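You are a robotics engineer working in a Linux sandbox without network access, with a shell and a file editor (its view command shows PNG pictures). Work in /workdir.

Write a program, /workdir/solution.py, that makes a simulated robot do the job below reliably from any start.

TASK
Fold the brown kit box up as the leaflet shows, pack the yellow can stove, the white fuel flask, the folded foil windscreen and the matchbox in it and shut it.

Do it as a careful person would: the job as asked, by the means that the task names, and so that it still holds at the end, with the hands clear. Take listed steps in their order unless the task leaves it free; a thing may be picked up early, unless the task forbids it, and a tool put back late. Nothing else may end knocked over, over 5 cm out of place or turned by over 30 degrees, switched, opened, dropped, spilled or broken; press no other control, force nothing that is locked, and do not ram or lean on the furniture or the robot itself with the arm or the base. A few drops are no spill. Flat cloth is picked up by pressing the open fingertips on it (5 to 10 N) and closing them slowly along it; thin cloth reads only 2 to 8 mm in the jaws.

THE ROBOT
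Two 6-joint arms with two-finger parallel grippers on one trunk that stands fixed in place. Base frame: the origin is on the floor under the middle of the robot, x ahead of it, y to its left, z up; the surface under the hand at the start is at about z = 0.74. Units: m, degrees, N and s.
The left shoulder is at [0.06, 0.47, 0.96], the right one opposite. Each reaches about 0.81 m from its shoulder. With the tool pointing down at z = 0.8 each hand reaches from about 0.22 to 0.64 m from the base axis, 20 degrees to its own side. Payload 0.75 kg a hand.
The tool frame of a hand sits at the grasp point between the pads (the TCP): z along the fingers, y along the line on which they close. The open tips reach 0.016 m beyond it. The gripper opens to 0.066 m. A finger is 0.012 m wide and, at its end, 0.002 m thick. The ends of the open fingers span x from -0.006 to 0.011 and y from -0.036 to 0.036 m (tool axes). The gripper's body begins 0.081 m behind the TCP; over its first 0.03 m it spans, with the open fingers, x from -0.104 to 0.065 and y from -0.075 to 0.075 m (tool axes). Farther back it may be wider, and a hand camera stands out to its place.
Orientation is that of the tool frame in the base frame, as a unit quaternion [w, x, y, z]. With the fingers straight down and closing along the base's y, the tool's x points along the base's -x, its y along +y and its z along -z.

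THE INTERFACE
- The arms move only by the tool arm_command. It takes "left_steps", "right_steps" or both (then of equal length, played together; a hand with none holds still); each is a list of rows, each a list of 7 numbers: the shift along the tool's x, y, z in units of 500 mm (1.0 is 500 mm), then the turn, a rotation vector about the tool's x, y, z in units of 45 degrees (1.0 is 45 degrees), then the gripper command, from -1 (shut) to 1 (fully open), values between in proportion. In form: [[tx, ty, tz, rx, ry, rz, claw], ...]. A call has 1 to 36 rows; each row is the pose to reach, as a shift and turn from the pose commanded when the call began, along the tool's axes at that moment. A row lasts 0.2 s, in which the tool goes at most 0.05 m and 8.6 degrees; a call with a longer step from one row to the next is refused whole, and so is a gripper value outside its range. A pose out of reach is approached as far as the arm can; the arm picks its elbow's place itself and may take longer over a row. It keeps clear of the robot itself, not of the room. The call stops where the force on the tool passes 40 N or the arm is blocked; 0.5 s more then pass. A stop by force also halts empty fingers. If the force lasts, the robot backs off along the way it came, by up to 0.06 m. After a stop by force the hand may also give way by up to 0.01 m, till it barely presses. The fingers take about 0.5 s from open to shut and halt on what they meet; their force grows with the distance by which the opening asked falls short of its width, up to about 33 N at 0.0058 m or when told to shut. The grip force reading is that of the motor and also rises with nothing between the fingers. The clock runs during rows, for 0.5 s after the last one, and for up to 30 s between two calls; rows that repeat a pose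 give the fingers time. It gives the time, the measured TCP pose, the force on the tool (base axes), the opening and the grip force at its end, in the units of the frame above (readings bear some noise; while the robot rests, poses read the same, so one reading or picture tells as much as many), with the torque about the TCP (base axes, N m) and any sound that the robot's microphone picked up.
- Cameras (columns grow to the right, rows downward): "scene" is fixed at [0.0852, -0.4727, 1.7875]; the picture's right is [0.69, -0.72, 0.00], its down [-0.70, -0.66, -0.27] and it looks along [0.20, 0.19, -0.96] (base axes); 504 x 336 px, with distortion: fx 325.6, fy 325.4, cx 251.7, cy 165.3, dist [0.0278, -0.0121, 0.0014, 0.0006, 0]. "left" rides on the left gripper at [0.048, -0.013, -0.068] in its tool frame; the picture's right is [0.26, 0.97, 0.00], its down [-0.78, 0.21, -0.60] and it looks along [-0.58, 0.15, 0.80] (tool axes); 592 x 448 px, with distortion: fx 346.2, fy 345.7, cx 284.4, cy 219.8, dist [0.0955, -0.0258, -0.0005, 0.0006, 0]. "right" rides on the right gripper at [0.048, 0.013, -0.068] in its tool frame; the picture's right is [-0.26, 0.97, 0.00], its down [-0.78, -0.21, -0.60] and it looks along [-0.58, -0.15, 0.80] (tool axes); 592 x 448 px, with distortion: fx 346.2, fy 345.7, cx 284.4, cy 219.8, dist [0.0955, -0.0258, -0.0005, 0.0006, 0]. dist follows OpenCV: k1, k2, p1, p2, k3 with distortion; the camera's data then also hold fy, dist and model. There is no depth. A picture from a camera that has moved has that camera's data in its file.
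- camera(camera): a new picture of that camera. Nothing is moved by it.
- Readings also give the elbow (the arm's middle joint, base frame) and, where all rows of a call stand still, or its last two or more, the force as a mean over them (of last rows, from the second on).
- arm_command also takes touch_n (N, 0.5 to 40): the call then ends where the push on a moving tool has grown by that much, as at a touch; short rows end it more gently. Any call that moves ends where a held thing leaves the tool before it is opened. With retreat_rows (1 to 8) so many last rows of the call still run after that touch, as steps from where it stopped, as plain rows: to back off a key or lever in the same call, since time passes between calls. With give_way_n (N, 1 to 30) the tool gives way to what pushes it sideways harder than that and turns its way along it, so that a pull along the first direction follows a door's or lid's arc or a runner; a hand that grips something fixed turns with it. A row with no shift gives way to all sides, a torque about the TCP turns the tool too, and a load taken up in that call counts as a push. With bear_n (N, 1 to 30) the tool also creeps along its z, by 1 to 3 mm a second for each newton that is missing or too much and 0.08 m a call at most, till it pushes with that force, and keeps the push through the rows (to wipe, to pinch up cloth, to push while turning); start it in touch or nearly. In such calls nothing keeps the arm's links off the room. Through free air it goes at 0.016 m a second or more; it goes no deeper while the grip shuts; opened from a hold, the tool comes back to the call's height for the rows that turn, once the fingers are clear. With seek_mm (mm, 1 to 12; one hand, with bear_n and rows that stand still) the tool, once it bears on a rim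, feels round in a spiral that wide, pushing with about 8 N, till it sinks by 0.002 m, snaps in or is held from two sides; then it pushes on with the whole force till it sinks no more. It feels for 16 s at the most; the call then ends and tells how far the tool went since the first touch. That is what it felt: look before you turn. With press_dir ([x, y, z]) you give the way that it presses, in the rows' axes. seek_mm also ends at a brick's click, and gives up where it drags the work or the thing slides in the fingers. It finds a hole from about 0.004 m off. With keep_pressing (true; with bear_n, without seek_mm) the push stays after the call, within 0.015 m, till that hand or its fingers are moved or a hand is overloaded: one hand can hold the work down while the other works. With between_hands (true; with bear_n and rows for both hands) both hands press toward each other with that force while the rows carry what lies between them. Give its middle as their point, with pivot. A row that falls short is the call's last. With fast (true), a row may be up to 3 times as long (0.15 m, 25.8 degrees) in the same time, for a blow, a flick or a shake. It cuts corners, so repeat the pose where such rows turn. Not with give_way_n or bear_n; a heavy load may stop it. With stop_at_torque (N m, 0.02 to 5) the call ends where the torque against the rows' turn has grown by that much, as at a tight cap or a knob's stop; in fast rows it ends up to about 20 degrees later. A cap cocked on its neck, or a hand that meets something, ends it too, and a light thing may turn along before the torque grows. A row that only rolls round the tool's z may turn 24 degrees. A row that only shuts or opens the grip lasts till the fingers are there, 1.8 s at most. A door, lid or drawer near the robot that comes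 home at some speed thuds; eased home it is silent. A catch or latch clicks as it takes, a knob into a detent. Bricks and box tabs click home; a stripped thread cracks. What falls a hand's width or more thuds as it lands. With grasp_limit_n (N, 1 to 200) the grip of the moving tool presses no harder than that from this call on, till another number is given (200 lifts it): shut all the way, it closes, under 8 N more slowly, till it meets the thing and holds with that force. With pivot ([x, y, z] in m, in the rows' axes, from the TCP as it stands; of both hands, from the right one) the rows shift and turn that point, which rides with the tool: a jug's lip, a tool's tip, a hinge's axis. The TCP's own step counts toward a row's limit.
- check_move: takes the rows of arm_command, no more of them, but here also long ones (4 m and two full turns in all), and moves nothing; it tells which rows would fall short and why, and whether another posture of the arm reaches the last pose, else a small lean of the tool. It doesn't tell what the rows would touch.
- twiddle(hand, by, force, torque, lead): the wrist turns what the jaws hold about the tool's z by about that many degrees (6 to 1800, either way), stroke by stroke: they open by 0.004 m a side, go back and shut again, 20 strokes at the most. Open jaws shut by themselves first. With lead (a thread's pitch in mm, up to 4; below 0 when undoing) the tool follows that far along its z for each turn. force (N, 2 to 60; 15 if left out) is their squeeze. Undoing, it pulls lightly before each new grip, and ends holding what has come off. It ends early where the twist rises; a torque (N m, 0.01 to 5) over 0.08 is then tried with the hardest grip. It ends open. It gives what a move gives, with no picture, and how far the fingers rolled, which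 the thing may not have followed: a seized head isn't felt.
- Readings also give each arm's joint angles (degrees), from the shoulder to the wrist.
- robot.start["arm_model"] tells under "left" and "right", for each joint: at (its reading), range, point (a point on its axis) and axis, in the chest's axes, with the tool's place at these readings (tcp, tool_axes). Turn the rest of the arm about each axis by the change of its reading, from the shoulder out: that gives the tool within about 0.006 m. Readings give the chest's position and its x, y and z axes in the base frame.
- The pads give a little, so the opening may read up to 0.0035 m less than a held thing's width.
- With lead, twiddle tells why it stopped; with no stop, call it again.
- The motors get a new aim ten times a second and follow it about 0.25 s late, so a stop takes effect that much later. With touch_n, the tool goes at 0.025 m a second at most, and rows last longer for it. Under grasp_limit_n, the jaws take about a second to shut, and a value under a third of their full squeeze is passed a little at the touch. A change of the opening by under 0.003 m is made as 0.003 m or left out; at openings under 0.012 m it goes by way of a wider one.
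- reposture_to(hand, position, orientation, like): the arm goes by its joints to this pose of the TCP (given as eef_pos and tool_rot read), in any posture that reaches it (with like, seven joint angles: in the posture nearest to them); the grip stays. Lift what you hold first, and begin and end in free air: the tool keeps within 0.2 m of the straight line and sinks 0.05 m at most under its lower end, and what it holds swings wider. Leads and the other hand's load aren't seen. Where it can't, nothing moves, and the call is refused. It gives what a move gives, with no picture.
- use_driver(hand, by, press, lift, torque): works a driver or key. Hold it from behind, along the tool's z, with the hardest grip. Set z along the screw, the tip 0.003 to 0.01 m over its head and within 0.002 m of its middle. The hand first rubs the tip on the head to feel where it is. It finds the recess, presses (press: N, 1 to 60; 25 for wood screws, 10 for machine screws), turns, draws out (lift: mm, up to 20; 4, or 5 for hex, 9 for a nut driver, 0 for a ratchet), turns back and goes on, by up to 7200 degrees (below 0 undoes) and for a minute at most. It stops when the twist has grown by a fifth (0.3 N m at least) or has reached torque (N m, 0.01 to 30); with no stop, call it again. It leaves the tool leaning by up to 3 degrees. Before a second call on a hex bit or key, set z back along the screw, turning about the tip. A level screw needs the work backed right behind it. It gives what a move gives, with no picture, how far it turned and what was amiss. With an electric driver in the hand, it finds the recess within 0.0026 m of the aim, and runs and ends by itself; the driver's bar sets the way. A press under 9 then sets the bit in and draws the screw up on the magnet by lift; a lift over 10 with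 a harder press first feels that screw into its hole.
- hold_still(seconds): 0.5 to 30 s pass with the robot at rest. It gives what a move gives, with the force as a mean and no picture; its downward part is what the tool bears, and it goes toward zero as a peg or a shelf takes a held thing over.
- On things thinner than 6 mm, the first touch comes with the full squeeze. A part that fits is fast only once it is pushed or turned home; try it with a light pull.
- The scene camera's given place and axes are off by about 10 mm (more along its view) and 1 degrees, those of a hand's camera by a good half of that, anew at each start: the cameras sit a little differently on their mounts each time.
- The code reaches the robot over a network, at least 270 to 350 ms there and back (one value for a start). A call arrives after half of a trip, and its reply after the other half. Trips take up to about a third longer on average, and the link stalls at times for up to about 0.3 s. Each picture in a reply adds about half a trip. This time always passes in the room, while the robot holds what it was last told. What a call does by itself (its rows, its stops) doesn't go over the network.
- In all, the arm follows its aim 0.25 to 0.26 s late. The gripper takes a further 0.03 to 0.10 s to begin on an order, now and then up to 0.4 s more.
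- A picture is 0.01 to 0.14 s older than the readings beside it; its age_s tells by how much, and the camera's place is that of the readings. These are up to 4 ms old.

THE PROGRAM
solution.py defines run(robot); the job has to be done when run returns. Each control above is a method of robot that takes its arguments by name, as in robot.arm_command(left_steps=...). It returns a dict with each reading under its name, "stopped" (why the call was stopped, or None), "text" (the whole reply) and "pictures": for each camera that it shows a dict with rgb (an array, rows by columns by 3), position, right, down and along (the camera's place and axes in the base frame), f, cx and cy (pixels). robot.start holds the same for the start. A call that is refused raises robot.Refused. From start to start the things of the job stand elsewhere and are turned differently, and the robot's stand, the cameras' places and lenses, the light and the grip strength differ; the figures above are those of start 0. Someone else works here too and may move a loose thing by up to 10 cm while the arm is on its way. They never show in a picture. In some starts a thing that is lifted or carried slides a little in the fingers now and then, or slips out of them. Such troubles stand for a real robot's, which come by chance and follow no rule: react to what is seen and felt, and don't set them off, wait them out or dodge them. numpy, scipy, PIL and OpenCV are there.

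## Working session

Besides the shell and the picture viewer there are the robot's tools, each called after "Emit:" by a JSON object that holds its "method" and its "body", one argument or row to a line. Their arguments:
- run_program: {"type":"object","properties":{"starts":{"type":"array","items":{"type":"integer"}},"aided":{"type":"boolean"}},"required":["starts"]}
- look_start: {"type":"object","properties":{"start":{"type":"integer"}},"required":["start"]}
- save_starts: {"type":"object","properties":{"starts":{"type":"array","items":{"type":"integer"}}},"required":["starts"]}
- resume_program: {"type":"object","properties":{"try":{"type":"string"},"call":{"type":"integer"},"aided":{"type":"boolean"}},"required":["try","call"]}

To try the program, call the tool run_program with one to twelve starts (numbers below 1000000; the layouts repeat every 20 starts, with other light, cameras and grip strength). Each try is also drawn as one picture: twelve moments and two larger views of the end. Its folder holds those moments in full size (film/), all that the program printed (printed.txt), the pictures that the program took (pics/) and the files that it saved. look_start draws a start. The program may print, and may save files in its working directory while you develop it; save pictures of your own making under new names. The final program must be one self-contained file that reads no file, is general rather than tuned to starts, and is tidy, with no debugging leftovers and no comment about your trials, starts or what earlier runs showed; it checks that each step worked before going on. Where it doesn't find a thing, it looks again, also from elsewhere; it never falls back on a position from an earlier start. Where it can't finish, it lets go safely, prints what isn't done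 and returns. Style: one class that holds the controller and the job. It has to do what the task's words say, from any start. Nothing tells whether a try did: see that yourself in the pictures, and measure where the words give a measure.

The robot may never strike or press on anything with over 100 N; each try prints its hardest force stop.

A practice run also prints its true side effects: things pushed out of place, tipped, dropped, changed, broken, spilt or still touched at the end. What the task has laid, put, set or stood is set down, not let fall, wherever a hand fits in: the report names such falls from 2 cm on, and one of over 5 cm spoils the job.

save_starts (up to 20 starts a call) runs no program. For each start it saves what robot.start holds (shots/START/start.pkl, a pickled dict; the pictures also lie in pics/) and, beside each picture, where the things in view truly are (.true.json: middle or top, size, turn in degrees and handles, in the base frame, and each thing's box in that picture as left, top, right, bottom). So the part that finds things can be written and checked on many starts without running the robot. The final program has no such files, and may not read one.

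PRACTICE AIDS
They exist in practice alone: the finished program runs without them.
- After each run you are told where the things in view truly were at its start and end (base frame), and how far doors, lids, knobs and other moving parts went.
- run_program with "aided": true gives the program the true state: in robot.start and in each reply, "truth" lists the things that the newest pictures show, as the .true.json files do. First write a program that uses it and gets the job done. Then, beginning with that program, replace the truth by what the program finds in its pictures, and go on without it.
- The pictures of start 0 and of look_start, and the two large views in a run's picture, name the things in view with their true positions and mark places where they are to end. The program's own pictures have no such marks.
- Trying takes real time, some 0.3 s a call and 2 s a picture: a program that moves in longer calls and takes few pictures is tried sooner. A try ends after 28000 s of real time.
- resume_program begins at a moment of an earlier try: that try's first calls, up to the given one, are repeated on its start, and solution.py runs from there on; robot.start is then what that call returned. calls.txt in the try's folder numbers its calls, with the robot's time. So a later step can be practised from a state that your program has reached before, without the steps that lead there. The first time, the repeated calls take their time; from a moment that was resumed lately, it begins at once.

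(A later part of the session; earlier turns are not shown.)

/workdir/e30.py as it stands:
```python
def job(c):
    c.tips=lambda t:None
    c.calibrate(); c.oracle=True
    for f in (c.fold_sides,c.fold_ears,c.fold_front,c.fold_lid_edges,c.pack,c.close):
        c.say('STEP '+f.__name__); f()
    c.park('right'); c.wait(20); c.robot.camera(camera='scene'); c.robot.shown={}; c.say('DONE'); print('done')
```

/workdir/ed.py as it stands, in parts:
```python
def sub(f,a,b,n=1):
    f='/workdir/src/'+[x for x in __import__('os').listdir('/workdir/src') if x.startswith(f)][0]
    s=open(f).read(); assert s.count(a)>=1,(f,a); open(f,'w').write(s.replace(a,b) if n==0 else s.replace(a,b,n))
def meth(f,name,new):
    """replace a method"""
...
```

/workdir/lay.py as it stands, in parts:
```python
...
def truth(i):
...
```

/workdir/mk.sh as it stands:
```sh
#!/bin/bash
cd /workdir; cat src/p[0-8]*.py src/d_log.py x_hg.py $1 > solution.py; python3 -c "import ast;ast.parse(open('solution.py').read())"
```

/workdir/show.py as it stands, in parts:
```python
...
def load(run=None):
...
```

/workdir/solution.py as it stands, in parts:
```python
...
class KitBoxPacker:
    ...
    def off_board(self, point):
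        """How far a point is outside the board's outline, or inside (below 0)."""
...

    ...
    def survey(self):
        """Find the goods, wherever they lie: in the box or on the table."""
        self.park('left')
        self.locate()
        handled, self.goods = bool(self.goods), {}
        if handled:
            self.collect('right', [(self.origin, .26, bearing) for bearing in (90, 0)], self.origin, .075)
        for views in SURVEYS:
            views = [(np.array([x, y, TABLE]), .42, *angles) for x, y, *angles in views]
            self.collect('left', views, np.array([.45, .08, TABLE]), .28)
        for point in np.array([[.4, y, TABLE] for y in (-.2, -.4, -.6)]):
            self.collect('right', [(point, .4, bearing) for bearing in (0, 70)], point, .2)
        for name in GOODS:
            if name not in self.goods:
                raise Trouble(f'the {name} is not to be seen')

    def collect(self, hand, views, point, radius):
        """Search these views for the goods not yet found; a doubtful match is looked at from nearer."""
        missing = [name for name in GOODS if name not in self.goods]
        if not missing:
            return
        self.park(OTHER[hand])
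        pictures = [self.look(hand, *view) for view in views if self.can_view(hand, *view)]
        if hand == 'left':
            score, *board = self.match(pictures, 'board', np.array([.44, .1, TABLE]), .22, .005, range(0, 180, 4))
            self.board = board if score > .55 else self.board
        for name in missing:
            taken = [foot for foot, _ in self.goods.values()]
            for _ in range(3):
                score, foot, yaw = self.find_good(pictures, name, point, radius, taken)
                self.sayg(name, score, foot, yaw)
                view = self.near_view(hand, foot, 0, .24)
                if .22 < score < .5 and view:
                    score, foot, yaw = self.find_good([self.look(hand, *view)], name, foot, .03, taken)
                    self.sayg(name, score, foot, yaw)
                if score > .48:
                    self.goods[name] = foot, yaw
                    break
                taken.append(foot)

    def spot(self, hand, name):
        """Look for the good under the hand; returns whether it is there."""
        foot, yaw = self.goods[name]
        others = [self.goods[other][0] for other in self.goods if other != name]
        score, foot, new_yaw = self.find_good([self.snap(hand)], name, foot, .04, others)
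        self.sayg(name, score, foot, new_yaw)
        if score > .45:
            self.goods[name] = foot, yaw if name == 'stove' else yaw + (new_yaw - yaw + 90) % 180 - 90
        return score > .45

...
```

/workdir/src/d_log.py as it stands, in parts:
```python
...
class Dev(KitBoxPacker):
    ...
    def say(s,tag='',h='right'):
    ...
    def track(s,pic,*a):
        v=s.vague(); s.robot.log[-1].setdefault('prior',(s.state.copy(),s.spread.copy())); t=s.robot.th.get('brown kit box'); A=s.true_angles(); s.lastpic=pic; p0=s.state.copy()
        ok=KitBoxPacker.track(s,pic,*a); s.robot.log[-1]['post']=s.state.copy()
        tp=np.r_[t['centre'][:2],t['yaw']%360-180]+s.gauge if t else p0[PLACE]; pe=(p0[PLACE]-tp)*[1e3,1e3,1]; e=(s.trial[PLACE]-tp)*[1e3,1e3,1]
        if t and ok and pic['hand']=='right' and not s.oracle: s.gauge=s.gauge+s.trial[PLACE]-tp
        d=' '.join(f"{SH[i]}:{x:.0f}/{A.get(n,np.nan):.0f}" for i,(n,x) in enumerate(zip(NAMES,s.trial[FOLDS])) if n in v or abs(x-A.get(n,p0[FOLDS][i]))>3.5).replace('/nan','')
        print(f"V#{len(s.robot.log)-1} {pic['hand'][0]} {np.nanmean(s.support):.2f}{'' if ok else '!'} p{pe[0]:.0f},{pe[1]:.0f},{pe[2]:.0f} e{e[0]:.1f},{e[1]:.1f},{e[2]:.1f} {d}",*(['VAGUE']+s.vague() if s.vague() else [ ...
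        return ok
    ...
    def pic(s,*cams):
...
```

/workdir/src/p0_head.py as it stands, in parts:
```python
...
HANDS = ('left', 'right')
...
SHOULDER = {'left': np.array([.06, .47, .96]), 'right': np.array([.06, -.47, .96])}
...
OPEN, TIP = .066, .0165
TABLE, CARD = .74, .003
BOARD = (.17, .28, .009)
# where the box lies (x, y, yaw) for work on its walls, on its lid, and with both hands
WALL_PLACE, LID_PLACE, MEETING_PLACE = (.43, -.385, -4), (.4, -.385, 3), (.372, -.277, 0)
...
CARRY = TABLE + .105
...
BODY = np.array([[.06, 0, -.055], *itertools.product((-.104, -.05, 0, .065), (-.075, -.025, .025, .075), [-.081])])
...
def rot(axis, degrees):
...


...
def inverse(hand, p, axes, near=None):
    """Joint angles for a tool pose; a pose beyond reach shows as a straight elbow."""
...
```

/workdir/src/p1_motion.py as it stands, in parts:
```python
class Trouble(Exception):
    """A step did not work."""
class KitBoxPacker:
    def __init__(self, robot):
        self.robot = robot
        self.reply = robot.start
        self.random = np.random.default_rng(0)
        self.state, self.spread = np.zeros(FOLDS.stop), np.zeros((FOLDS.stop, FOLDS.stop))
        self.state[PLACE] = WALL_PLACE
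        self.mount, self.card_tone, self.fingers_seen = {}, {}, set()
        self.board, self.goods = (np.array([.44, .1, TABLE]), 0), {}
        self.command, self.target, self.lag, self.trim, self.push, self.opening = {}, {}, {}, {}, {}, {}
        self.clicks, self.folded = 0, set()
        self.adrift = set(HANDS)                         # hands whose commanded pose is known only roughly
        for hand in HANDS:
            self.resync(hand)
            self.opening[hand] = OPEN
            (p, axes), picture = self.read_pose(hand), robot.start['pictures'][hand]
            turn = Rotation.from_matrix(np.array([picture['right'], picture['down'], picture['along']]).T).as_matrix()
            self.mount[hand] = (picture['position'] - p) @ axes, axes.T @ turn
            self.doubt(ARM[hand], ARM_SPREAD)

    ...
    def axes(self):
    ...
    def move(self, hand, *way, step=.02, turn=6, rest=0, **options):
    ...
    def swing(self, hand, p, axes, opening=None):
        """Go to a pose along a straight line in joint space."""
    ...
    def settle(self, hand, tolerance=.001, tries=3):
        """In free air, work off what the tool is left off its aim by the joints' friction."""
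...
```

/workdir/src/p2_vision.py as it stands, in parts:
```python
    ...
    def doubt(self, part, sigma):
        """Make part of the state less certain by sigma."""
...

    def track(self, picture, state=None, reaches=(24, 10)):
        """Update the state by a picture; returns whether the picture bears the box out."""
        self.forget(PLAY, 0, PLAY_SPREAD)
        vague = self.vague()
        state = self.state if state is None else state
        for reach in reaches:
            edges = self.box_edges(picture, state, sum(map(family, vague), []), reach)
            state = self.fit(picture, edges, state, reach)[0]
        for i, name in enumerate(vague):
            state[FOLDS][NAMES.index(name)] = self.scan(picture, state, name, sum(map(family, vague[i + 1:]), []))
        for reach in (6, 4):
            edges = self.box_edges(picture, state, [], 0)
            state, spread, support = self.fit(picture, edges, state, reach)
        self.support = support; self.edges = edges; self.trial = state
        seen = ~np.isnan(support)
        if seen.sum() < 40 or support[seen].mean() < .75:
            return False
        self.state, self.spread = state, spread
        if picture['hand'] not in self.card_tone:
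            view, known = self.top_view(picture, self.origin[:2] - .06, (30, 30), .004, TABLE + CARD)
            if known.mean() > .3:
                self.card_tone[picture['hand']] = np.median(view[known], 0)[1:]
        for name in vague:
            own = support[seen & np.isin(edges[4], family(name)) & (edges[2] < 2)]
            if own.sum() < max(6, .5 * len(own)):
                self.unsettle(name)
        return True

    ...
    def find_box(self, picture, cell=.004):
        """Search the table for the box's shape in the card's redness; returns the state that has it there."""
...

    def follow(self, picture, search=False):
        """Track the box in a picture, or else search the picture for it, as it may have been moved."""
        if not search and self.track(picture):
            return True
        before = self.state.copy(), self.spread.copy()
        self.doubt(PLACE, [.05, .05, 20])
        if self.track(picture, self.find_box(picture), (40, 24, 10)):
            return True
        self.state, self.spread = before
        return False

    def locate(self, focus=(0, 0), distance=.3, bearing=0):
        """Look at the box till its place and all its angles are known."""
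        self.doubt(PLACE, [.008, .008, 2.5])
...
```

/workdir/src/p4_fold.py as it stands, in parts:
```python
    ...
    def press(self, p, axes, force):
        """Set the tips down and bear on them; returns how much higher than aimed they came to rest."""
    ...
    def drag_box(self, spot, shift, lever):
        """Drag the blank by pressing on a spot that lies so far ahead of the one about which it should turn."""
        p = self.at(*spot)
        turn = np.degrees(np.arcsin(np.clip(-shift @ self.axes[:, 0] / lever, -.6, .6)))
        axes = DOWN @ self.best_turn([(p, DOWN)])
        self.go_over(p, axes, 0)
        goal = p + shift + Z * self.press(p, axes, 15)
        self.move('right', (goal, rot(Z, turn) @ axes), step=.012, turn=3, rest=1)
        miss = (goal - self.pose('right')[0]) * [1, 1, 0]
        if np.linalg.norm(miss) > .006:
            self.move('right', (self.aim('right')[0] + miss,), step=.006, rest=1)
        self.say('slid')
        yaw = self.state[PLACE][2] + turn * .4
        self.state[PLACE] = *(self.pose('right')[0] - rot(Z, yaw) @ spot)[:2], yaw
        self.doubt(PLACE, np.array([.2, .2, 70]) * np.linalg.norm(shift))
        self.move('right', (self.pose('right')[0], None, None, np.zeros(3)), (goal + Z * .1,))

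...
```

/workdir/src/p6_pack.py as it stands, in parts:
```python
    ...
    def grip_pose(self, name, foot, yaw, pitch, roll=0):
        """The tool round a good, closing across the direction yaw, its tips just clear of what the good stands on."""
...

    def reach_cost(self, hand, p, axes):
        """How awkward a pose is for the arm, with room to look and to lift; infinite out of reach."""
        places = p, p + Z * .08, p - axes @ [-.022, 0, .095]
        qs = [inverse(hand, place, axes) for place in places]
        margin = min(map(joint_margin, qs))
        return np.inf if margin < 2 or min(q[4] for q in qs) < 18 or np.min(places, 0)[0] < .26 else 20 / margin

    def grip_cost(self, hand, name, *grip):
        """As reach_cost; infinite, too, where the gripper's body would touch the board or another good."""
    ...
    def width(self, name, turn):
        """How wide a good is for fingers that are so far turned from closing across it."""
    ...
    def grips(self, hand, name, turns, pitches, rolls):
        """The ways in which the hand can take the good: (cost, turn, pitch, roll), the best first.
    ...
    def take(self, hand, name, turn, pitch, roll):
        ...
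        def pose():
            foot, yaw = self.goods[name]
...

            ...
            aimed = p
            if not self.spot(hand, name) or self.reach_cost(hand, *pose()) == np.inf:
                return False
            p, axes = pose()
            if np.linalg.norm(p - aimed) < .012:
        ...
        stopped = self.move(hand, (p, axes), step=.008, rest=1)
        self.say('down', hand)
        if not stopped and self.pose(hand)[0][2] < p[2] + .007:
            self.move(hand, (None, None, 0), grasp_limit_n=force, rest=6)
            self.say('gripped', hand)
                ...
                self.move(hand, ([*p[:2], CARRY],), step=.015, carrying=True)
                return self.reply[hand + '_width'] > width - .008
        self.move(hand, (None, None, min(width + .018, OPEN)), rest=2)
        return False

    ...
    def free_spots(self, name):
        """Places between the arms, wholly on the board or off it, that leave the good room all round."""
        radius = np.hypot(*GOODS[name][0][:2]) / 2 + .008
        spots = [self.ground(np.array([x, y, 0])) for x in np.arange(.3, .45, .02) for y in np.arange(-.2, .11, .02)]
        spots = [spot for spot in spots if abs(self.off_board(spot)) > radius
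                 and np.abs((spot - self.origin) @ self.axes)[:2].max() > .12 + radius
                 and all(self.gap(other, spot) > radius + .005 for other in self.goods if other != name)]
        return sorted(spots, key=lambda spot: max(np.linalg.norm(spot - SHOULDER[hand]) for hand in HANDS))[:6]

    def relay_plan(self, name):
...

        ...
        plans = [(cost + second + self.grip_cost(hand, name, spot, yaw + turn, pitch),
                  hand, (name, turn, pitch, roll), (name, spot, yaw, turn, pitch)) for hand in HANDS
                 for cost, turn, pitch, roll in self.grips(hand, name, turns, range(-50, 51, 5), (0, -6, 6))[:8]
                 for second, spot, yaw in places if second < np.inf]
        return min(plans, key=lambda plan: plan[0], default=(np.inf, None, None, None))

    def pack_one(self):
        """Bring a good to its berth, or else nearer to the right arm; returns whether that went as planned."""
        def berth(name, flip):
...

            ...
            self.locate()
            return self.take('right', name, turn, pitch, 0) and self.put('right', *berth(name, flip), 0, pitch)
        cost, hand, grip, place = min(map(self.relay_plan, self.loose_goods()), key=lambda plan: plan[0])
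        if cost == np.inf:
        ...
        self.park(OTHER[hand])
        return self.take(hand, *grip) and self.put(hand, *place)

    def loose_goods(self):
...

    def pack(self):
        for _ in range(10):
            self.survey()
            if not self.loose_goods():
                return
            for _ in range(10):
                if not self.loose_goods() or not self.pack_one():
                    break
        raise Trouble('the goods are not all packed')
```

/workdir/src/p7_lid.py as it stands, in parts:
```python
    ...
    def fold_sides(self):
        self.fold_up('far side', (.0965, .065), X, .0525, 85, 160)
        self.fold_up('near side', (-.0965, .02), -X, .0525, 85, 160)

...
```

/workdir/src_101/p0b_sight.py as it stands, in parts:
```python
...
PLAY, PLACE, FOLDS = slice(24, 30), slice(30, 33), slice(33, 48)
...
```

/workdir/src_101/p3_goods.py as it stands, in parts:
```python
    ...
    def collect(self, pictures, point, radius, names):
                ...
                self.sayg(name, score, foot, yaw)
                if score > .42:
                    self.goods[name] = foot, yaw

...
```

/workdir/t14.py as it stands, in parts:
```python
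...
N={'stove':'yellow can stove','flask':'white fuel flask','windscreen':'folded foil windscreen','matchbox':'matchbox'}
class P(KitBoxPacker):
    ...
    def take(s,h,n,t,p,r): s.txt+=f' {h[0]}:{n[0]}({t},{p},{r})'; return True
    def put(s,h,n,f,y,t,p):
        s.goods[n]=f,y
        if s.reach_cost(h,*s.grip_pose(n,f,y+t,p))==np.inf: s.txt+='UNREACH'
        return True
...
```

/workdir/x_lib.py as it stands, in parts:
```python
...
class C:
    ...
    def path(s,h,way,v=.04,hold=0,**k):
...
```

```bash
cd /workdir && cat > /tmp/e.py <<'EOF'
import sys; sys.path.insert(0,'/workdir')
from ed import *
# 1 descent
sub('p6',"""        self.say('down', hand)
        if not stopped and self.pose(hand)[0][2] < p[2] + .007:
""","""        if not stopped and self.pose(hand)[0][2] < p[2] + .011:
            self.settle(hand, .003, 2)
        self.say('down', hand)
        if not stopped and self.pose(hand)[0][2] < p[2] + .007:
""")
sub('p6',"""            if not self.spot(hand, name) or self.reach_cost(hand, *pose()) == np.inf:
                return False
""","""            self.mislaid = not self.spot(hand, name)
            if self.mislaid or self.reach_cost(hand, *pose()) == np.inf:
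                return False
""")
sub('p6',"""                return self.reply[hand + '_width'] > width - .008
        self.move(hand, (None, None, min(width + .018, OPEN)), rest=2)
""","""                return self.holds(hand, width)
        self.move(hand, (None, None, min(width + .018, OPEN)), rest=2)
""")
meth('p6','put','''
    def holds(self, hand, width):
        """Whether the good is still between the fingers."""
        self.mislaid = self.reply[hand + '_width'] < width - .008
        return not self.mislaid

    def put(self, hand, name, foot, yaw, turn, pitch):
        """Set the good down with its length at yaw."""
        width, (p, axes) = self.width(name, turn), self.grip_pose(name, foot, yaw + turn, pitch)
        self.swing(hand, [*p[:2], CARRY], axes)
        self.settle(hand, .002)
        if not self.holds(hand, width):
            return
        self.move(hand, (p + Z * .03,), step=.012)
        self.settle(hand, .002, 1)
        self.move(hand, (p - Z * .001,), step=.006, rest=1)
        self.say('set', hand)
        if self.holds(hand, width):
            self.goods[name] = foot, yaw + (turn + 45) % 90 - 45
        self.move(hand, (None, None, min(width + .012, OPEN)), rest=3)
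        self.move(hand, (p + Z * .03,), ([*p[:2], CARRY],), step=.015)
''')
meth('p6','reach_cost','''
    def reach_cost(self, hand, p, axes):
        """How awkward a pose is for the arm, with room to look and to lift; infinite out of reach."""
        places = p, p + Z * .08, p - axes @ [-.022, 0, .095]
        qs = [inverse(hand, place, axes) for place in places]
        margin, nearest = min(map(joint_margin, qs)), np.min(places, 0)[0] + min((BODY @ axes[0]).min(), -.04)
        return np.inf if margin < 2 or min(q[4] for q in qs) < 18 or nearest < STAND else 20 / margin
''')
sub('p0_',"TABLE, CARD = .74, .003\n","TABLE, CARD = .74, .003\nSTAND = .183                                         # the hands stay farther ahead than this\n")
sub('p6','''right arm; returns whether that went as planned."""''','''right arm."""''')
sub('p6',"""            return self.take('right', name, turn, pitch, 0) and self.put('right', *berth(name, flip), 0, pitch)
""","""            if self.take('right', name, turn, pitch, 0):
                self.put('right', *berth(name, flip), 0, pitch)
            return
""")
sub('p6',"""        return self.take(hand, *grip) and self.put(hand, *place)
""","""        if self.take(hand, *grip):
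            self.put(hand, *place)
""")
meth('p6','pack','''
    def pack(self):
        for _ in range(30):
            if self.mislaid or not self.loose_goods():
                self.survey()
                if not self.loose_goods():
                    return
            self.pack_one()
        raise Trouble('the goods are not all packed')
''')
sub('p6',"np.arange(.3, .45, .02)","np.arange(.32, .47, .02)")
sub('p3',"handled, self.goods = bool(self.goods), {}","handled, self.goods, self.mislaid = bool(self.goods), {}, False")
sub('p1',"self.board, self.goods = (np.array([.44, .1, TABLE]), 0), {}","self.board, self.goods, self.mislaid = (np.array([.44, .1, TABLE]), 0), {}, False")
# 4
sub('p3',"""                if .22 < score < .5 and view:
""","""                if score < .22:
                    break
                if score < .5 and view:
""")
sub('p3',"if score > .48:","if score > .42:")
sub('p3',"score > .45","score > .35",0)
# 5
sub('p4',"goal = p + shift + Z * self.press(p, axes, 15)","goal = p + shift / .82 + Z * self.press(p, axes, 15)")
sub('p4',"self.state[PLACE] = *(self.pose('right')[0] - rot(Z, yaw) @ spot)[:2], yaw","self.state[PLACE] = *(p + .78 * (self.pose('right')[0] - p) - rot(Z, yaw) @ spot)[:2], yaw")
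sub('p4','''about which it should turn."""''','''about which it should turn.
        The tips slide a little on the card, so they go farther than the shift."""''')
# 6
sub('p2',"def track(self, picture, state=None, reaches=(24, 10)):","def track(self, picture, state=None, reaches=(24, 10), least=.75):")
sub('p2',"support[seen].mean() < .75","support[seen].mean() < least")
meth('p2','follow','''
    def follow(self, picture, search=False):
        """Track the box in a picture, or else search the picture for it, as it may have been moved."""
        before = self.state.copy(), self.spread.copy()
        for least in (.83, .75):
            if not search and self.track(picture, None, (24, 10), least):
                return True
            self.doubt(PLACE, [.05, .05, 20])
            if self.track(picture, self.find_box(picture), (40, 24, 10), least):
                return True
            self.state, self.spread = before[0].copy(), before[1].copy()
        return False
''')
sub('d_log',"if t and ok and pic['hand']=='right' and not s.oracle:","if t and ok and not s.oracle:")
sub('p7',".0525, 85, 160",".0525, 84, 160",0)
EOF
python3 /tmp/e.py; cat t14.py; time python3 t14.py 0 2>&1 | tail -30
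```

```text
from hv import *
from lay import truth
N={'stove':'yellow can stove','flask':'white fuel flask','windscreen':'folded foil windscreen','matchbox':'matchbox'}
class P(KitBoxPacker):
    def park(s,h): pass
    def locate(s): pass
    def take(s,h,n,t,p,r): s.txt+=f' {h[0]}:{n[0]}({t},{p},{r})'; return True
    def put(s,h,n,f,y,t,p):
        s.goods[n]=f,y
        if s.reach_cost(h,*s.grip_pose(n,f,y+t,p))==np.inf: s.txt+='UNREACH'
        return True
rng=np.random.default_rng(1)
for n in eval(sys.argv[2]):
    T=truth(n); c=P(types.SimpleNamespace(start=pickle.load(open(f'shots/{n}/start.pkl','rb')))); c.state[PLACE]=LID_PLACE; c.txt=''; t0=time.time()
    c.goods={k:(np.array([*T[v]['centre'][:2],.749])+float(sys.argv[1])*np.array([1,-.5,0]),T[v]['yaw']) for k,v in N.items()}; c.board=c.goods['flask'][0]*[1,1,0]+Z*TABLE,c.goods['flask'][1]
    try:
        for i in range(12):
            if c.loose_goods(): c.pack_one()
    except Trouble as e: c.txt+=' TROUBLE '+str(e)
    print(n,f'{time.time()-t0:.0f}s',c.txt)
Traceback (most recent call last):
  File "/workdir/t14.py", line 13, in <module>
    for n in eval(sys.argv[2]):
                  ~~~~~~~~^^^
IndexError: list index out of range
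real	0m0.269s
user	0m0.445s
sys	0m0.024s
```

```bash
cd /workdir && time python3 t14.py 0 'range(20)' 2>&1 | tail -30
```

```text
0 1s  r:w(0,0,0) r:f(180,10,0) r:s(240,10,0) l:m(180,0,0) r:m(0,0,0)
1 4s  l:s(45,0,0) r:s(180,0,0) l:m(180,0,0) r:m(0,0,0) l:f(180,0,0) r:f(0,0,0) r:w(180,30,0) r:w(0,0,0)
2 1s  r:s(120,10,0) r:m(0,10,0) l:f(180,-10,0) r:f(180,0,0) l:w(180,-10,0) r:w(180,0,0)
3 1s  r:s(150,0,0) r:m(0,10,0) l:w(0,25,0) r:w(0,0,0) l:f(180,-10,0) r:f(0,-10,0)
4 1s  r:m(0,0,0) r:s(60,10,0) l:w(0,0,0) r:w(180,0,0) l:f(0,10,0) r:f(0,0,0)
5 5s  l:m(90,0,0) r:m(180,0,0) l:f(180,-5,0) r:f(180,0,0) l:s(180,-10,0) r:s(75,0,0) l:w(0,15,0) r:w(0,0,0)
6 6s  l:w(180,0,0) r:w(0,0,0) l:f(180,0,0) r:f(0,0,0) l:m(90,0,0) r:m(180,0,0) l:s(300,0,0) r:s(0,0,0)
7 5s  l:m(90,0,0) r:m(180,0,0) l:f(180,-10,0) r:f(180,0,0) l:w(180,-15,0) r:w(180,0,0) l:s(180,-15,0) r:s(165,0,0)
8 2s  r:w(180,0,0) r:f(180,0,0) l:s(180,0,0) r:s(285,0,0) l:m(0,0,0) r:m(0,0,0)
9 4s  l:s(135,0,0) r:s(180,0,0) l:w(0,-5,0) r:w(0,0,0) l:f(0,-5,0) r:f(0,0,0) l:m(90,25,0) r:m(180,0,0)
10 1s  r:s(135,10,0) r:m(0,10,0) l:f(180,-15,0) r:f(180,0,0) l:w(180,-15,0) r:w(180,0,0)
11 4s  l:m(90,0,0) r:m(180,0,0) l:s(90,0,0) r:s(195,0,0) l:f(180,-5,0) r:f(180,0,0) l:w(0,5,0) r:w(0,0,0)
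12 5s  l:w(180,10,0) r:w(180,0,0) l:f(180,20,0) r:f(180,0,0) l:s(75,-30,0) r:s(345,0,0) r:m(75,-40,0) r:m(0,0,0)
13 5s  l:w(0,0,0) r:w(0,0,0) l:f(180,0,0) r:f(180,0,0) l:s(210,5,0) r:s(270,0,0) l:m(180,25,0) r:m(180,0,0)
14 3s  l:s(135,0,0) r:s(180,0,0) l:m(180,0,0) r:m(0,0,0) l:f(0,0,0) r:f(180,0,0) l:w(0,5,0) r:w(180,0,0)
15 4s  l:s(45,0,0) r:s(180,0,0) l:m(180,0,0) r:m(0,0,0) l:f(180,0,0) r:f(180,0,0) l:w(180,5,0) r:w(180,0,0)
16 2s  r:w(180,10,0) l:s(315,0,0) r:s(165,0,0) l:m(0,5,0) r:m(180,0,0) TROUBLE out of reach: flask
17 1s  r:s(45,0,0) r:m(0,10,0) l:f(180,-20,0) r:f(180,0,0) l:w(180,-30,0) r:w(180,0,0)
18 1s  r:s(45,0,0) r:m(180,0,0) l:f(180,-20,0) r:f(180,0,0) l:w(180,-25,0) r:w(180,0,0)
19 5s  l:w(180,0,0) r:w(0,0,0) l:f(180,0,0) r:f(0,0,0) l:s(180,0,0) r:s(210,0,0) l:m(90,0,0) r:m(180,0,0)
real	0m58.779s
user	0m58.939s
sys	0m0.028s
```

```bash
cd /workdir && cat > t15.py <<'EOF'
exec(open('t14.py').read().split('rng=')[0])
n=16
T=truth(n); c=P(types.SimpleNamespace(start=pickle.load(open(f'shots/{n}/start.pkl','rb')))); c.state[PLACE]=LID_PLACE; c.txt=''
c.goods={k:(np.array([*T[v]['centre'][:2],.749]),T[v]['yaw']) for k,v in N.items()}; c.board=c.goods['flask'][0]*[1,1,0]+Z*TABLE,c.goods['flask'][1]
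print(c.goods, [ (k,v['centre'],v['yaw']) for k,v in T.items() if 'board' in k])
try:
    for i in range(12):
        if c.loose_goods(): c.pack_one()
except Trouble as e: pass
turns = [square + skew for square in range(0, 360, 90) for skew in (0, -15, 15)]
for h in HANDS: print(h,c.grips(h,'flask',turns,range(-50,51,5),(0,-6,6))[:8])
np.set_printoptions(precision=3)
print(c.free_spots('flask'))
EOF
python3 t15.py
```

```text
{'stove': (array([0.4, 0.2, 0.7]), -5.0), 'flask': (array([0.4, 0.1, 0.7]), -5.0), 'windscreen': (array([0.4, 0. , 0.7]), -5.0), 'matchbox': (array([0.5, 0.2, 0.7]), 85.0)} [('kit goods board', [0.424, 0.09, 0.75], -5.0)]
left [(np.float64(1.1071567014435804), 180, 0, 0), (np.float64(1.1510704864494368), 0, 0, 0), (np.float64(1.4813700370998462), 180, 5, 0), (np.float64(1.5097466306173908), 0, -5, 0), (np.float64(1.8077857124669605), 180, -5, 0), (np.float64(1.8817507072548232), 0, 5, 0), (np.float64(1.8982727778376947), 180, 10, 0), (np.float64(1.9173483991435332), 0, -10, 0)]
right [(np.float64(12.765542005021672), 195, 35, -6), (np.float64(12.909103418757619), 15, -40, 6), (np.float64(13.021753132372517), 15, -35, 6), (np.float64(13.344938546469892), 15, -45, 6), (np.float64(13.766704077177174), 195, 30, -6), (np.float64(14.707361255463645), 15, -30, 6)]
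[array([0.4  , 0.02 , 0.749]), array([ 0.44 , -0.   ,  0.749]), array([0.42 , 0.02 , 0.749]), array([0.4  , 0.04 , 0.749]), array([0.44 , 0.02 , 0.749]), array([0.42 , 0.04 , 0.749])]
```

```bash
cd /workdir && cat > /tmp/e.py <<'EOF'
import sys; sys.path.insert(0,'/workdir')
from ed import *
sub('p6',"""        spots = [spot for spot in spots if abs(self.off_board(spot)) > radius
""","""        spots = [spot for spot in spots if abs(self.off_board(spot)) > radius
                 and np.linalg.norm((spot - SHOULDER['right'])[:2]) < .58
""")
EOF
python3 /tmp/e.py; sed -i "s/c.board=c.goods\['flask'\]\[0\]\*\[1,1,0\]+Z\*TABLE,c.goods\['flask'\]\[1\]/c.board=np.array([*T['kit goods board']['centre'][:2],TABLE]),T['kit goods board']['yaw']/" t14.py; (python3 t14.py 0 'range(10)' & python3 t14.py 0 'range(10,20)' ; wait) 2>&1 | tail -30
```

```text
0 1s  r:w(0,0,0) r:f(180,10,0) r:s(240,10,0) l:m(180,0,0) r:m(0,0,0)
1 5s  l:s(45,0,0) r:s(180,0,0) l:m(180,0,0) r:m(0,0,0) l:f(180,0,0) r:f(0,0,0) r:w(180,30,0) r:w(0,0,0)
2 1s  r:s(120,10,0) r:m(0,10,0) l:f(180,-10,0) r:f(180,0,0) l:w(180,-15,0) r:w(180,0,0)
3 1s  r:s(150,0,0) r:m(0,10,0) l:f(180,-30,0) r:f(0,0,0) l:w(0,25,0) r:w(0,0,0)
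4 1s  r:m(0,0,0) r:s(60,10,0) l:w(0,0,0) r:w(180,0,0) l:f(0,10,0) r:f(0,0,0)
5 5s  l:m(90,0,0) r:m(180,0,0) l:f(180,-5,0) r:f(180,0,0) l:s(180,-10,0) r:s(75,0,0) l:w(0,15,0) r:w(0,0,0)
6 5s  l:m(90,0,0) r:m(180,0,0) l:s(300,0,0) r:s(0,0,0) l:w(180,0,0) r:w(180,0,0) l:f(180,0,0) r:f(180,0,0)
Traceback (most recent call last):
  File "/workdir/t14.py", line 15, in <module>
    c.goods={k:(np.array([*T[v]['centre'][:2],.749])+float(sys.argv[1])*np.array([1,-.5,0]),T[v]['yaw']) for k,v in N.items()}; c.board=np.array([*T['kit goods board']['centre'][:2],TABLE]),T['kit goods board']['yaw']
                                                                                                                                                   ~^^^^^^^^^^^^^^^^^^^
KeyError: 'kit goods board'
10 1s  r:s(135,10,0) r:m(0,10,0) l:f(180,-15,0) r:f(180,0,0) l:w(180,-15,0) r:w(180,0,0)
11 5s  l:m(90,0,0) r:m(180,0,0) l:s(90,0,0) r:s(225,0,0) l:f(180,-5,0) r:f(180,0,0) l:w(0,10,0) r:w(0,0,0)
12 6s  l:w(180,10,0) r:w(180,0,0) l:f(180,20,0) r:f(180,0,0) l:s(75,-30,0) r:s(345,0,0) r:m(75,-40,0) r:m(0,0,0)
13 6s  l:w(0,0,0) r:w(0,0,0) l:f(180,0,0) r:f(180,0,0) l:s(210,5,0) r:s(270,0,0) l:m(180,25,0) r:m(180,0,0)
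14 4s  l:s(135,0,0) r:s(180,0,0) l:m(180,0,0) r:m(0,0,0) l:f(0,0,0) r:f(180,0,0) l:w(0,5,0) r:w(180,0,0)
15 5s  l:s(45,0,0) r:s(180,0,0) l:m(180,0,0) r:m(0,0,0) l:f(180,0,0) r:f(180,0,0) l:w(180,5,0) r:w(180,0,0)
16 4s  r:w(180,10,0) l:m(0,5,0) r:m(180,0,0) r:f(195,35,-6) r:f(0,0,0) TROUBLE out of reach: stove
Traceback (most recent call last):
  File "/workdir/t14.py", line 15, in <module>
    c.goods={k:(np.array([*T[v]['centre'][:2],.749])+float(sys.argv[1])*np.array([1,-.5,0]),T[v]['yaw']) for k,v in N.items()}; c.board=np.array([*T['kit goods board']['centre'][:2],TABLE]),T['kit goods board']['yaw']
                                                                                                                                                   ~^^^^^^^^^^^^^^^^^^^
KeyError: 'kit goods board'
```

```bash
cd /workdir && cat > /tmp/e.py <<'EOF'
import sys; sys.path.insert(0,'/workdir')
from ed import *
sub('p6',"""(name, spot, yaw, turn, pitch)) for hand in HANDS
                 for cost, turn, pitch, roll in self.grips(hand, name, turns, range(-50, 51, 5), (0, -6, 6))[:8]
""","""(name, spot, yaw, turn, pitch))
                 for hand, pitch in itertools.product(HANDS, range(-50, 51, 5))
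                 for cost, turn, _, roll in self.grips(hand, name, turns, [pitch], (0, -6, 6))[:2]
""")
EOF
python3 /tmp/e.py; sed -i "s/^    T=truth(n);/    T=truth(n); T.setdefault('kit goods board',T['white fuel flask']);/" t14.py; (python3 t14.py 0 'range(7)' & python3 t14.py 0 'range(7,14)' & python3 t14.py 0 'range(14,20)' ; wait) 2>&1 | sort -n; nproc
```

```text
0 2s  r:w(0,0,0) r:f(180,10,0) r:s(240,10,0) l:m(90,0,0) r:m(180,0,0)
1 17s  l:s(45,0,0) r:s(180,0,0) l:m(180,0,0) r:m(0,0,0) l:f(180,0,0) r:f(0,0,0) r:w(180,30,0) r:w(0,0,0)
2 4s  r:s(120,10,0) r:m(0,10,0) l:f(180,-10,0) r:f(180,0,0) l:w(180,-15,0) r:w(180,0,0)
3 4s  r:s(150,0,0) r:m(0,10,0) l:f(180,-30,0) r:f(0,0,0) l:w(0,30,0) r:w(0,0,0)
4 5s  r:m(0,0,0) r:s(60,10,0) l:w(0,0,0) r:w(180,0,0) l:f(0,10,0) r:f(0,0,0)
5 18s  l:m(90,0,0) r:m(180,0,0) l:f(180,-5,0) r:f(180,0,0) l:s(180,-10,0) r:s(75,0,0) l:w(0,15,0) r:w(0,0,0)
6 14s  l:m(90,0,0) r:m(180,0,0) l:s(285,0,0) r:s(90,0,0) l:w(180,0,0) r:w(180,0,0) l:f(180,0,0) r:f(180,0,0)
7 17s  l:m(90,0,0) r:m(180,0,0) l:f(180,-10,0) r:f(180,0,0) l:w(180,-15,0) r:w(180,0,0) l:s(180,-15,0) r:s(165,0,0)
8 7s  r:w(180,0,0) r:f(180,0,0) l:s(180,0,0) r:s(285,0,0) l:m(0,0,0) r:m(0,0,0)
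9 12s  l:s(135,0,0) r:s(180,0,0) l:w(0,-5,0) r:w(0,0,0) l:f(0,-5,0) r:f(0,0,0) l:m(90,25,0) r:m(180,0,0)
10 3s  r:s(135,10,0) r:m(0,10,0) l:f(180,-15,0) r:f(180,0,0) l:w(180,-15,0) r:w(180,0,0)
11 14s  l:m(90,0,0) r:m(180,0,0) l:s(90,5,0) r:s(195,0,0) l:f(180,-5,0) r:f(180,0,0) l:w(0,10,0) r:w(0,0,0)
12 10s  l:w(180,10,0) r:w(180,0,0) l:f(180,20,0) r:f(180,0,0) l:s(75,-30,0) r:s(345,0,0) r:m(75,-40,0) r:m(0,0,0)
13 10s  l:w(0,0,0) r:w(0,0,0) l:f(180,0,0) r:f(180,0,0) l:s(210,5,0) r:s(270,0,0) l:m(180,25,0) r:m(180,0,0)
14 13s  l:s(135,0,0) r:s(180,0,0) l:m(180,0,0) r:m(0,0,0) l:f(0,0,0) r:f(180,0,0) l:w(0,5,0) r:w(180,0,0)
15 14s  l:s(45,0,0) r:s(180,0,0) l:m(180,0,0) r:m(0,0,0) l:f(180,0,0) r:f(180,0,0) l:w(180,5,0) r:w(180,0,0)
16 9s  r:w(180,10,0) l:s(315,-20,0) r:s(315,0,0) l:m(0,5,0) r:m(180,0,0) l:f(180,20,0) r:f(180,0,0)
17 3s  r:s(45,0,0) r:m(0,10,0) l:f(180,-20,0) r:f(180,0,0) l:w(0,35,0) r:w(0,0,0)
18 4s  r:s(45,0,0) r:m(180,0,0) l:f(180,-20,0) r:f(180,0,0) l:w(180,-25,0) r:w(180,0,0)
19 16s  l:w(180,0,0) r:w(0,0,0) l:f(180,0,0) r:f(0,0,0) l:s(180,0,0) r:s(210,0,0) l:m(90,0,0) r:m(180,0,0)
2
```

```bash
cd /workdir && ./mk.sh e30.py && python3 -m pyflakes solution.py 2>/dev/null | head
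```

```text
(no output)
```

Emit:
{"method": "run_program", "body": {
  "starts": [122,136,149],
  "aided": true
}}

```text
start 122: the program ran to its end; ended at 2418 s after 1075 calls; force stops 1, the hardest at 40 N; side effects: none; picture: runs/103_start122/film.png
truly, at the start (base frame, m): brown kit box middle [0.389, -0.325, 0.741], turned 170.0 degrees; yellow can stove middle [0.426, 0.011, 0.772], turned 134.0 degrees; brown kit box inside top [0.389, -0.327, 0.743], turned 170.0 degrees; white fuel flask middle [0.464, 0.102, 0.761], turned 134.0 degrees; folded foil windscreen middle [0.525, 0.161, 0.758], turned 134.0 degrees; matchbox middle [0.367, 0.073, 0.757], turned -136.0 degrees; brown kit box right side middle [0.268, -0.303, 0.741], turned to 0.0 degrees (shut 90.0, open 0.0); brown kit box right front ear middle [0.29, -0.182, 0.741], turned to -0.0 degrees (shut 90.0, open 0.0); brown kit box front wall middle [0.411, -0.204, 0.741], turned to -0.0 degrees (shut 90.0, open 0.0); brown kit box wall top middle [0.416, -0.174, 0.741], turned to -0.0 degrees (shut 90.0, open 0.0); kit goods board middle [0.46, 0.099, 0.75], turned 134.0 degrees; brown kit box inner wall middle [0.421, -0.145, 0.741], turned to -0.0 degrees (shut 90.0, open 0.0); brown kit box right back ear middle [0.246, -0.424, 0.741], turned to 0.0 degrees (shut 90.0, open 0.0); brown kit box back wall middle [0.367, -0.446, 0.741], turned to -0.0 degrees (shut 90.0, open 0.0); brown kit box left side middle [0.51, -0.347, 0.741], turned to 0.0 degrees (shut 90.0, open 0.0); brown kit box left front ear middle [0.532, -0.226, 0.741], turned to -0.0 degrees (shut 90.0, open 0.0)
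truly, at the end (base frame, m): folded foil windscreen middle [0.395, -0.258, 0.752], turned -179.0 degrees; brown kit box back wall middle [0.37, -0.394, 0.768], turned to 87.7 degrees (shut 90.0, open 0.0); brown kit box lid middle [0.371, -0.303, 0.793], turned to 93.1 degrees (shut 90.0, open 0.0); brown kit box right lid wing middle [0.28, -0.299, 0.772], turned to 91.7 degrees (shut 90.0, open 0.0); brown kit box right side middle [0.274, -0.295, 0.768], turned to 89.4 degrees (shut 90.0, open 0.0); brown kit box left side middle [0.468, -0.297, 0.768], turned to 89.4 degrees (shut 90.0, open 0.0); brown kit box wall top middle [0.372, -0.203, 0.795], turned to 84.0 degrees (shut 90.0, open 0.0); brown kit box inner wall middle [0.372, -0.206, 0.769], turned to 95.2 degrees (shut 90.0, open 0.0); kit goods board middle [0.46, 0.099, 0.75], turned 134.0 degrees; brown kit box front wall middle [0.372, -0.199, 0.768], turned to 89.5 degrees (shut 90.0, open 0.0); green camp t-shirt middle [0.661, -0.66, 0.775], its own corners (two of the hem, then the upper outer ends) [[0.742, -0.665, 0.742], [0.666, -0.683, 0.741], [0.645, -0.562, 0.741], [0.722, -0.733, 0.743]], the middle of its top edge [0.57, -0.607, 0.742], 17% lying open; box leaflet middle [0.738, -0.257, 0.873], turned -90.0 degrees
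truly, parts that move: brown kit box right side turns from 90 (shut) to 0 (open) degrees: 0 at the start, 0 to 147 on the way, 89.4 at the end; brown kit box right front ear turns from 90 (shut) to 0 (open) degrees: -0 at the start, -25.6 to 132.1 on the way, 89.6 at the end; brown kit box front wall turns from 90 (shut) to 0 (open) degrees: -0 at the start, -0.1 to 91.6 on the way, 89.5 at the end; brown kit box wall top turns from 90 (shut) to 0 (open) degrees: -0 at the start, -0 to 85.9 on the way, 84 at the end; brown kit box inner wall turns from 90 (shut) to 0 (open) degrees: -0 at the start, -0 to 155.1 on the way, 95.2 at the end; brown kit box right back ear turns from 90 (shut) to 0 (open) degrees: 0 at the start, -25.9 to 139.9 on the way, 89.5 at the end; brown kit box back wall turns from 90 (shut) to 0 (open) degrees: -0 at the start, -2.8 to 90.5 on the way, 87.7 at the end; brown kit box left side turns from 90 (shut) to 0 (open) degrees: 0 at the start, 0 to 144.9 on the way, 89.4 at the end
done

start 136: the program ran to its end; ended at 2537 s after 1119 calls; force stops 4, the hardest at 64 N; side effects: none; picture: runs/103_start136/film.png
truly, at the start (base frame, m): brown kit box middle [0.39, -0.326, 0.741], turned 148.0 degrees; yellow can stove middle [0.391, 0.178, 0.772], turned -5.0 degrees; brown kit box inside top [0.389, -0.327, 0.743], turned 148.0 degrees; white fuel flask middle [0.423, 0.085, 0.761], turned -5.0 degrees; folded foil windscreen middle [0.416, 0.0, 0.758], turned -5.0 degrees; matchbox middle [0.476, 0.171, 0.757], turned 85.0 degrees; brown kit box front wall middle [0.455, -0.221, 0.741], turned to -0.0 degrees (shut 90.0, open 0.0); brown kit box right front ear middle [0.351, -0.157, 0.741],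 turned to -0.0 degrees (shut 90.0, open 0.0); brown kit box wall top middle [0.471, -0.196, 0.741], turned to -0.0 degrees (shut 90.0, open 0.0); brown kit box right side middle [0.286, -0.261, 0.741], turned to 0.0 degrees (shut 90.0, open 0.0); brown kit box inner wall middle [0.487, -0.171, 0.741], turned to -0.0 degrees (shut 90.0, open 0.0); brown kit box left front ear middle [0.559, -0.287, 0.741], turned to -0.0 degrees (shut 90.0, open 0.0); brown kit box left side middle [0.495, -0.391, 0.741], turned to -0.0 degrees (shut 90.0, open 0.0); kit goods board middle [0.424, 0.09, 0.75], turned -5.0 degrees; brown kit box back wall middle [0.325, -0.431, 0.741], turned to -0.0 degrees (shut 90.0, open 0.0); brown kit box right back ear middle [0.221, -0.365, 0.741], turned to 0.0 degrees (shut 90.0, open 0.0)
truly, at the end (base frame, m): brown kit box middle [0.372, -0.558, 0.741], turned -178.0 degrees; yellow can stove middle [0.322, -0.6, 0.766], turned 54.0 degrees; brown kit box inside top [0.372, -0.56, 0.743], turned -178.0 degrees; white fuel flask middle [0.402, -0.587, 0.755], turned -177.0 degrees; folded foil windscreen middle [0.398, -0.502, 0.752], turned -178.0 degrees; matchbox middle [0.313, -0.514, 0.751], turned -175.0 degrees; brown kit box wall top middle [0.369, -0.465, 0.795], turned to 80.6 degrees (shut 90.0, open 0.0); brown kit box inner wall middle [0.369, -0.469, 0.77], turned to 98.5 degrees (shut 90.0, open 0.0); brown kit box front wall middle [0.369, -0.462, 0.768], turned to 89.5 degrees (shut 90.0, open 0.0); brown kit box right side middle [0.275, -0.562, 0.768], turned to 89.0 degrees (shut 90.0, open 0.0); brown kit box lid flap middle [0.377, -0.698, 0.968], turned to 74.6 degrees (shut 90.0, open 0.0); brown kit box left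 side middle [0.469, -0.555, 0.768], turned to 88.7 degrees (shut 90.0, open 0.0); brown kit box right lid wing middle [0.286, -0.689, 0.876], turned to 94.6 degrees (shut 90.0, open 0.0); brown kit box lid middle [0.377, -0.706, 0.869], turned to 38.0 degrees (shut 90.0, open 0.0); brown kit box left lid wing middle [0.467, -0.683, 0.876], turned to 94.9 degrees (shut 90.0, open 0.0); brown kit box right back ear middle [0.308, -0.656, 0.769], turned to 85.7 degrees (shut 90.0, open 0.0)
truly, parts that move: brown kit box front wall turns from 90 (shut) to 0 (open) degrees: -0 at the start, -0.1 to 93.2 on the way, 89.5 at the end; brown kit box right front ear turns from 90 (shut) to 0 (open) degrees: -0 at the start, -18 to 140.1 on the way, 89.6 at the end; brown kit box wall top turns from 90 (shut) to 0 (open) degrees: -0 at the start, -0 to 82.9 on the way, 80.6 at the end; brown kit box right side turns from 90 (shut) to 0 (open) degrees: 0 at the start, 0 to 144.2 on the way, 89 at the end; brown kit box inner wall turns from 90 (shut) to 0 (open) degrees: -0 at the start, -0 to 155 on the way, 98.5 at the end; brown kit box left front ear turns from 90 (shut) to 0 (open) degrees: -0 at the start, -26.1 to 141.4 on the way, 89.8 at the end; brown kit box left side turns from 90 (shut) to 0 (open) degrees: -0 at the start, -0 to 147.3 on the way, 88.7 at the end; brown kit box back wall turns from 90 (shut) to 0 (open) degrees: -0 at the start, -2.3 to 78.9 on the way, 44.1 at the end
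TROUBLE a move is beyond the reach of the left arm

start 149: the program ran to its end; ended at 2470 s after 1167 calls; force stops 1, the hardest at 40 N; side effects: none; picture: runs/103_start149/film.png
truly, at the start (base frame, m): brown kit box middle [0.448, -0.284, 0.741], turned 179.0 degrees; yellow can stove middle [0.558, 0.227, 0.772], turned -50.0 degrees; brown kit box inside top [0.448, -0.286, 0.743], turned 179.0 degrees; white fuel flask middle [0.516, 0.139, 0.761], turned -50.0 degrees; folded foil windscreen middle [0.451, 0.084, 0.758], turned -50.0 degrees; matchbox middle [0.613, 0.163, 0.757], turned 40.0 degrees; brown kit box right front ear middle [0.328, -0.159, 0.741], turned to -0.0 degrees (shut 90.0, open 0.0); kit goods board middle [0.52, 0.142, 0.75], turned -50.0 degrees; brown kit box right side middle [0.325, -0.282, 0.741], turned to 0.0 degrees (shut 90.0, open 0.0); brown kit box front wall middle [0.451, -0.161, 0.741], turned to -0.0 degrees (shut 90.0, open 0.0); brown kit box wall top middle [0.452, -0.131, 0.741], turned to -0.0 degrees (shut 90.0, open 0.0); brown kit box inner wall middle [0.452, -0.102, 0.741], turned to -0.0 degrees (shut 90.0, open 0.0); brown kit box right back ear middle [0.323, -0.404, 0.741], turned to 0.0 degrees (shut 90.0, open 0.0); brown kit box left front ear middle [0.574, -0.164, 0.741], turned to -0.0 degrees (shut 90.0, open 0.0); brown kit box back wall middle [0.446, -0.407, 0.741], turned to -0.0 degrees (shut 90.0, open 0.0); brown kit box left side middle [0.572, -0.287, 0.741], turned to 0.0 degrees (shut 90.0, open 0.0)
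truly, at the end (base frame, m): brown kit box middle [0.397, -0.391, 0.742], turned -178.0 degrees; yellow can stove middle [0.558, 0.227, 0.772], turned -50.0 degrees; brown kit box inside top [0.397, -0.393, 0.743], turned -178.0 degrees; white fuel flask middle [0.516, 0.139, 0.761], turned -50.0 degrees; folded foil windscreen middle [0.451, 0.084, 0.758], turned -50.0 degrees; matchbox middle [0.613, 0.163, 0.757], turned 40.0 degrees; brown kit box right lid wing middle [0.292, -0.639, 0.748], turned to 19.1 degrees (shut 90.0, open 0.0); brown kit box lid middle [0.404, -0.632, 0.741], turned to 0.0 degrees (shut 90.0, open 0.0); brown kit box lid flap middle [0.406, -0.72, 0.763], turned to 98.4 degrees (shut 90.0, open 0.0); brown kit box right back ear middle [0.332, -0.489, 0.769], turned to 83.2 degrees (shut 90.0, open 0.0); brown kit box back wall middle [0.4, -0.514, 0.742], turned to -0.0 degrees (shut 90.0, open 0.0); brown kit box left lid wing middle [0.495, -0.633, 0.762], turned to 92.7 degrees (shut 90.0, open 0.0); brown kit box left back ear middle [0.467, -0.486, 0.768], turned to 82.1 degrees (shut 90.0, open 0.0); brown kit box right side middle [0.3, -0.394, 0.768], turned to 88.9 degrees (shut 90.0, open 0.0); kit goods board middle [0.52, 0.142, 0.75], turned -50.0 degrees; brown kit box left side middle [0.494, -0.388, 0.768], turned to 89.0 degrees (shut 90.0, open 0.0)
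truly, parts that move: brown kit box right front ear turns from 90 (shut) to 0 (open) degrees: -0 at the start, -21.3 to 138.8 on the way, 89.6 at the end; brown kit box right side turns from 90 (shut) to 0 (open) degrees: 0 at the start, 0 to 145.5 on the way, 88.9 at the end; brown kit box front wall turns from 90 (shut) to 0 (open) degrees: -0 at the start, -0.1 to 90.6 on the way, 89.5 at the end; brown kit box wall top turns from 90 (shut) to 0 (open) degrees: -0 at the start, -0 to 85.2 on the way, 83.6 at the end; brown kit box inner wall turns from 90 (shut) to 0 (open) degrees: -0 at the start, -0 to 155 on the way, 95.6 at the end; brown kit box right back ear turns from 90 (shut) to 0 (open) degrees: 0 at the start, -21.6 to 143 on the way, 83.2 at the end; brown kit box left front ear turns from 90 (shut) to 0 (open) degrees: -0 at the start, -15.1 to 141.9 on the way, 89.6 at the end; brown kit box back wall turns from 90 (shut) to 0 (open) degrees: -0 at the start, -3 to 0.1 on the way, -0 at the end
TROUBLE the near wing does not stay up
```

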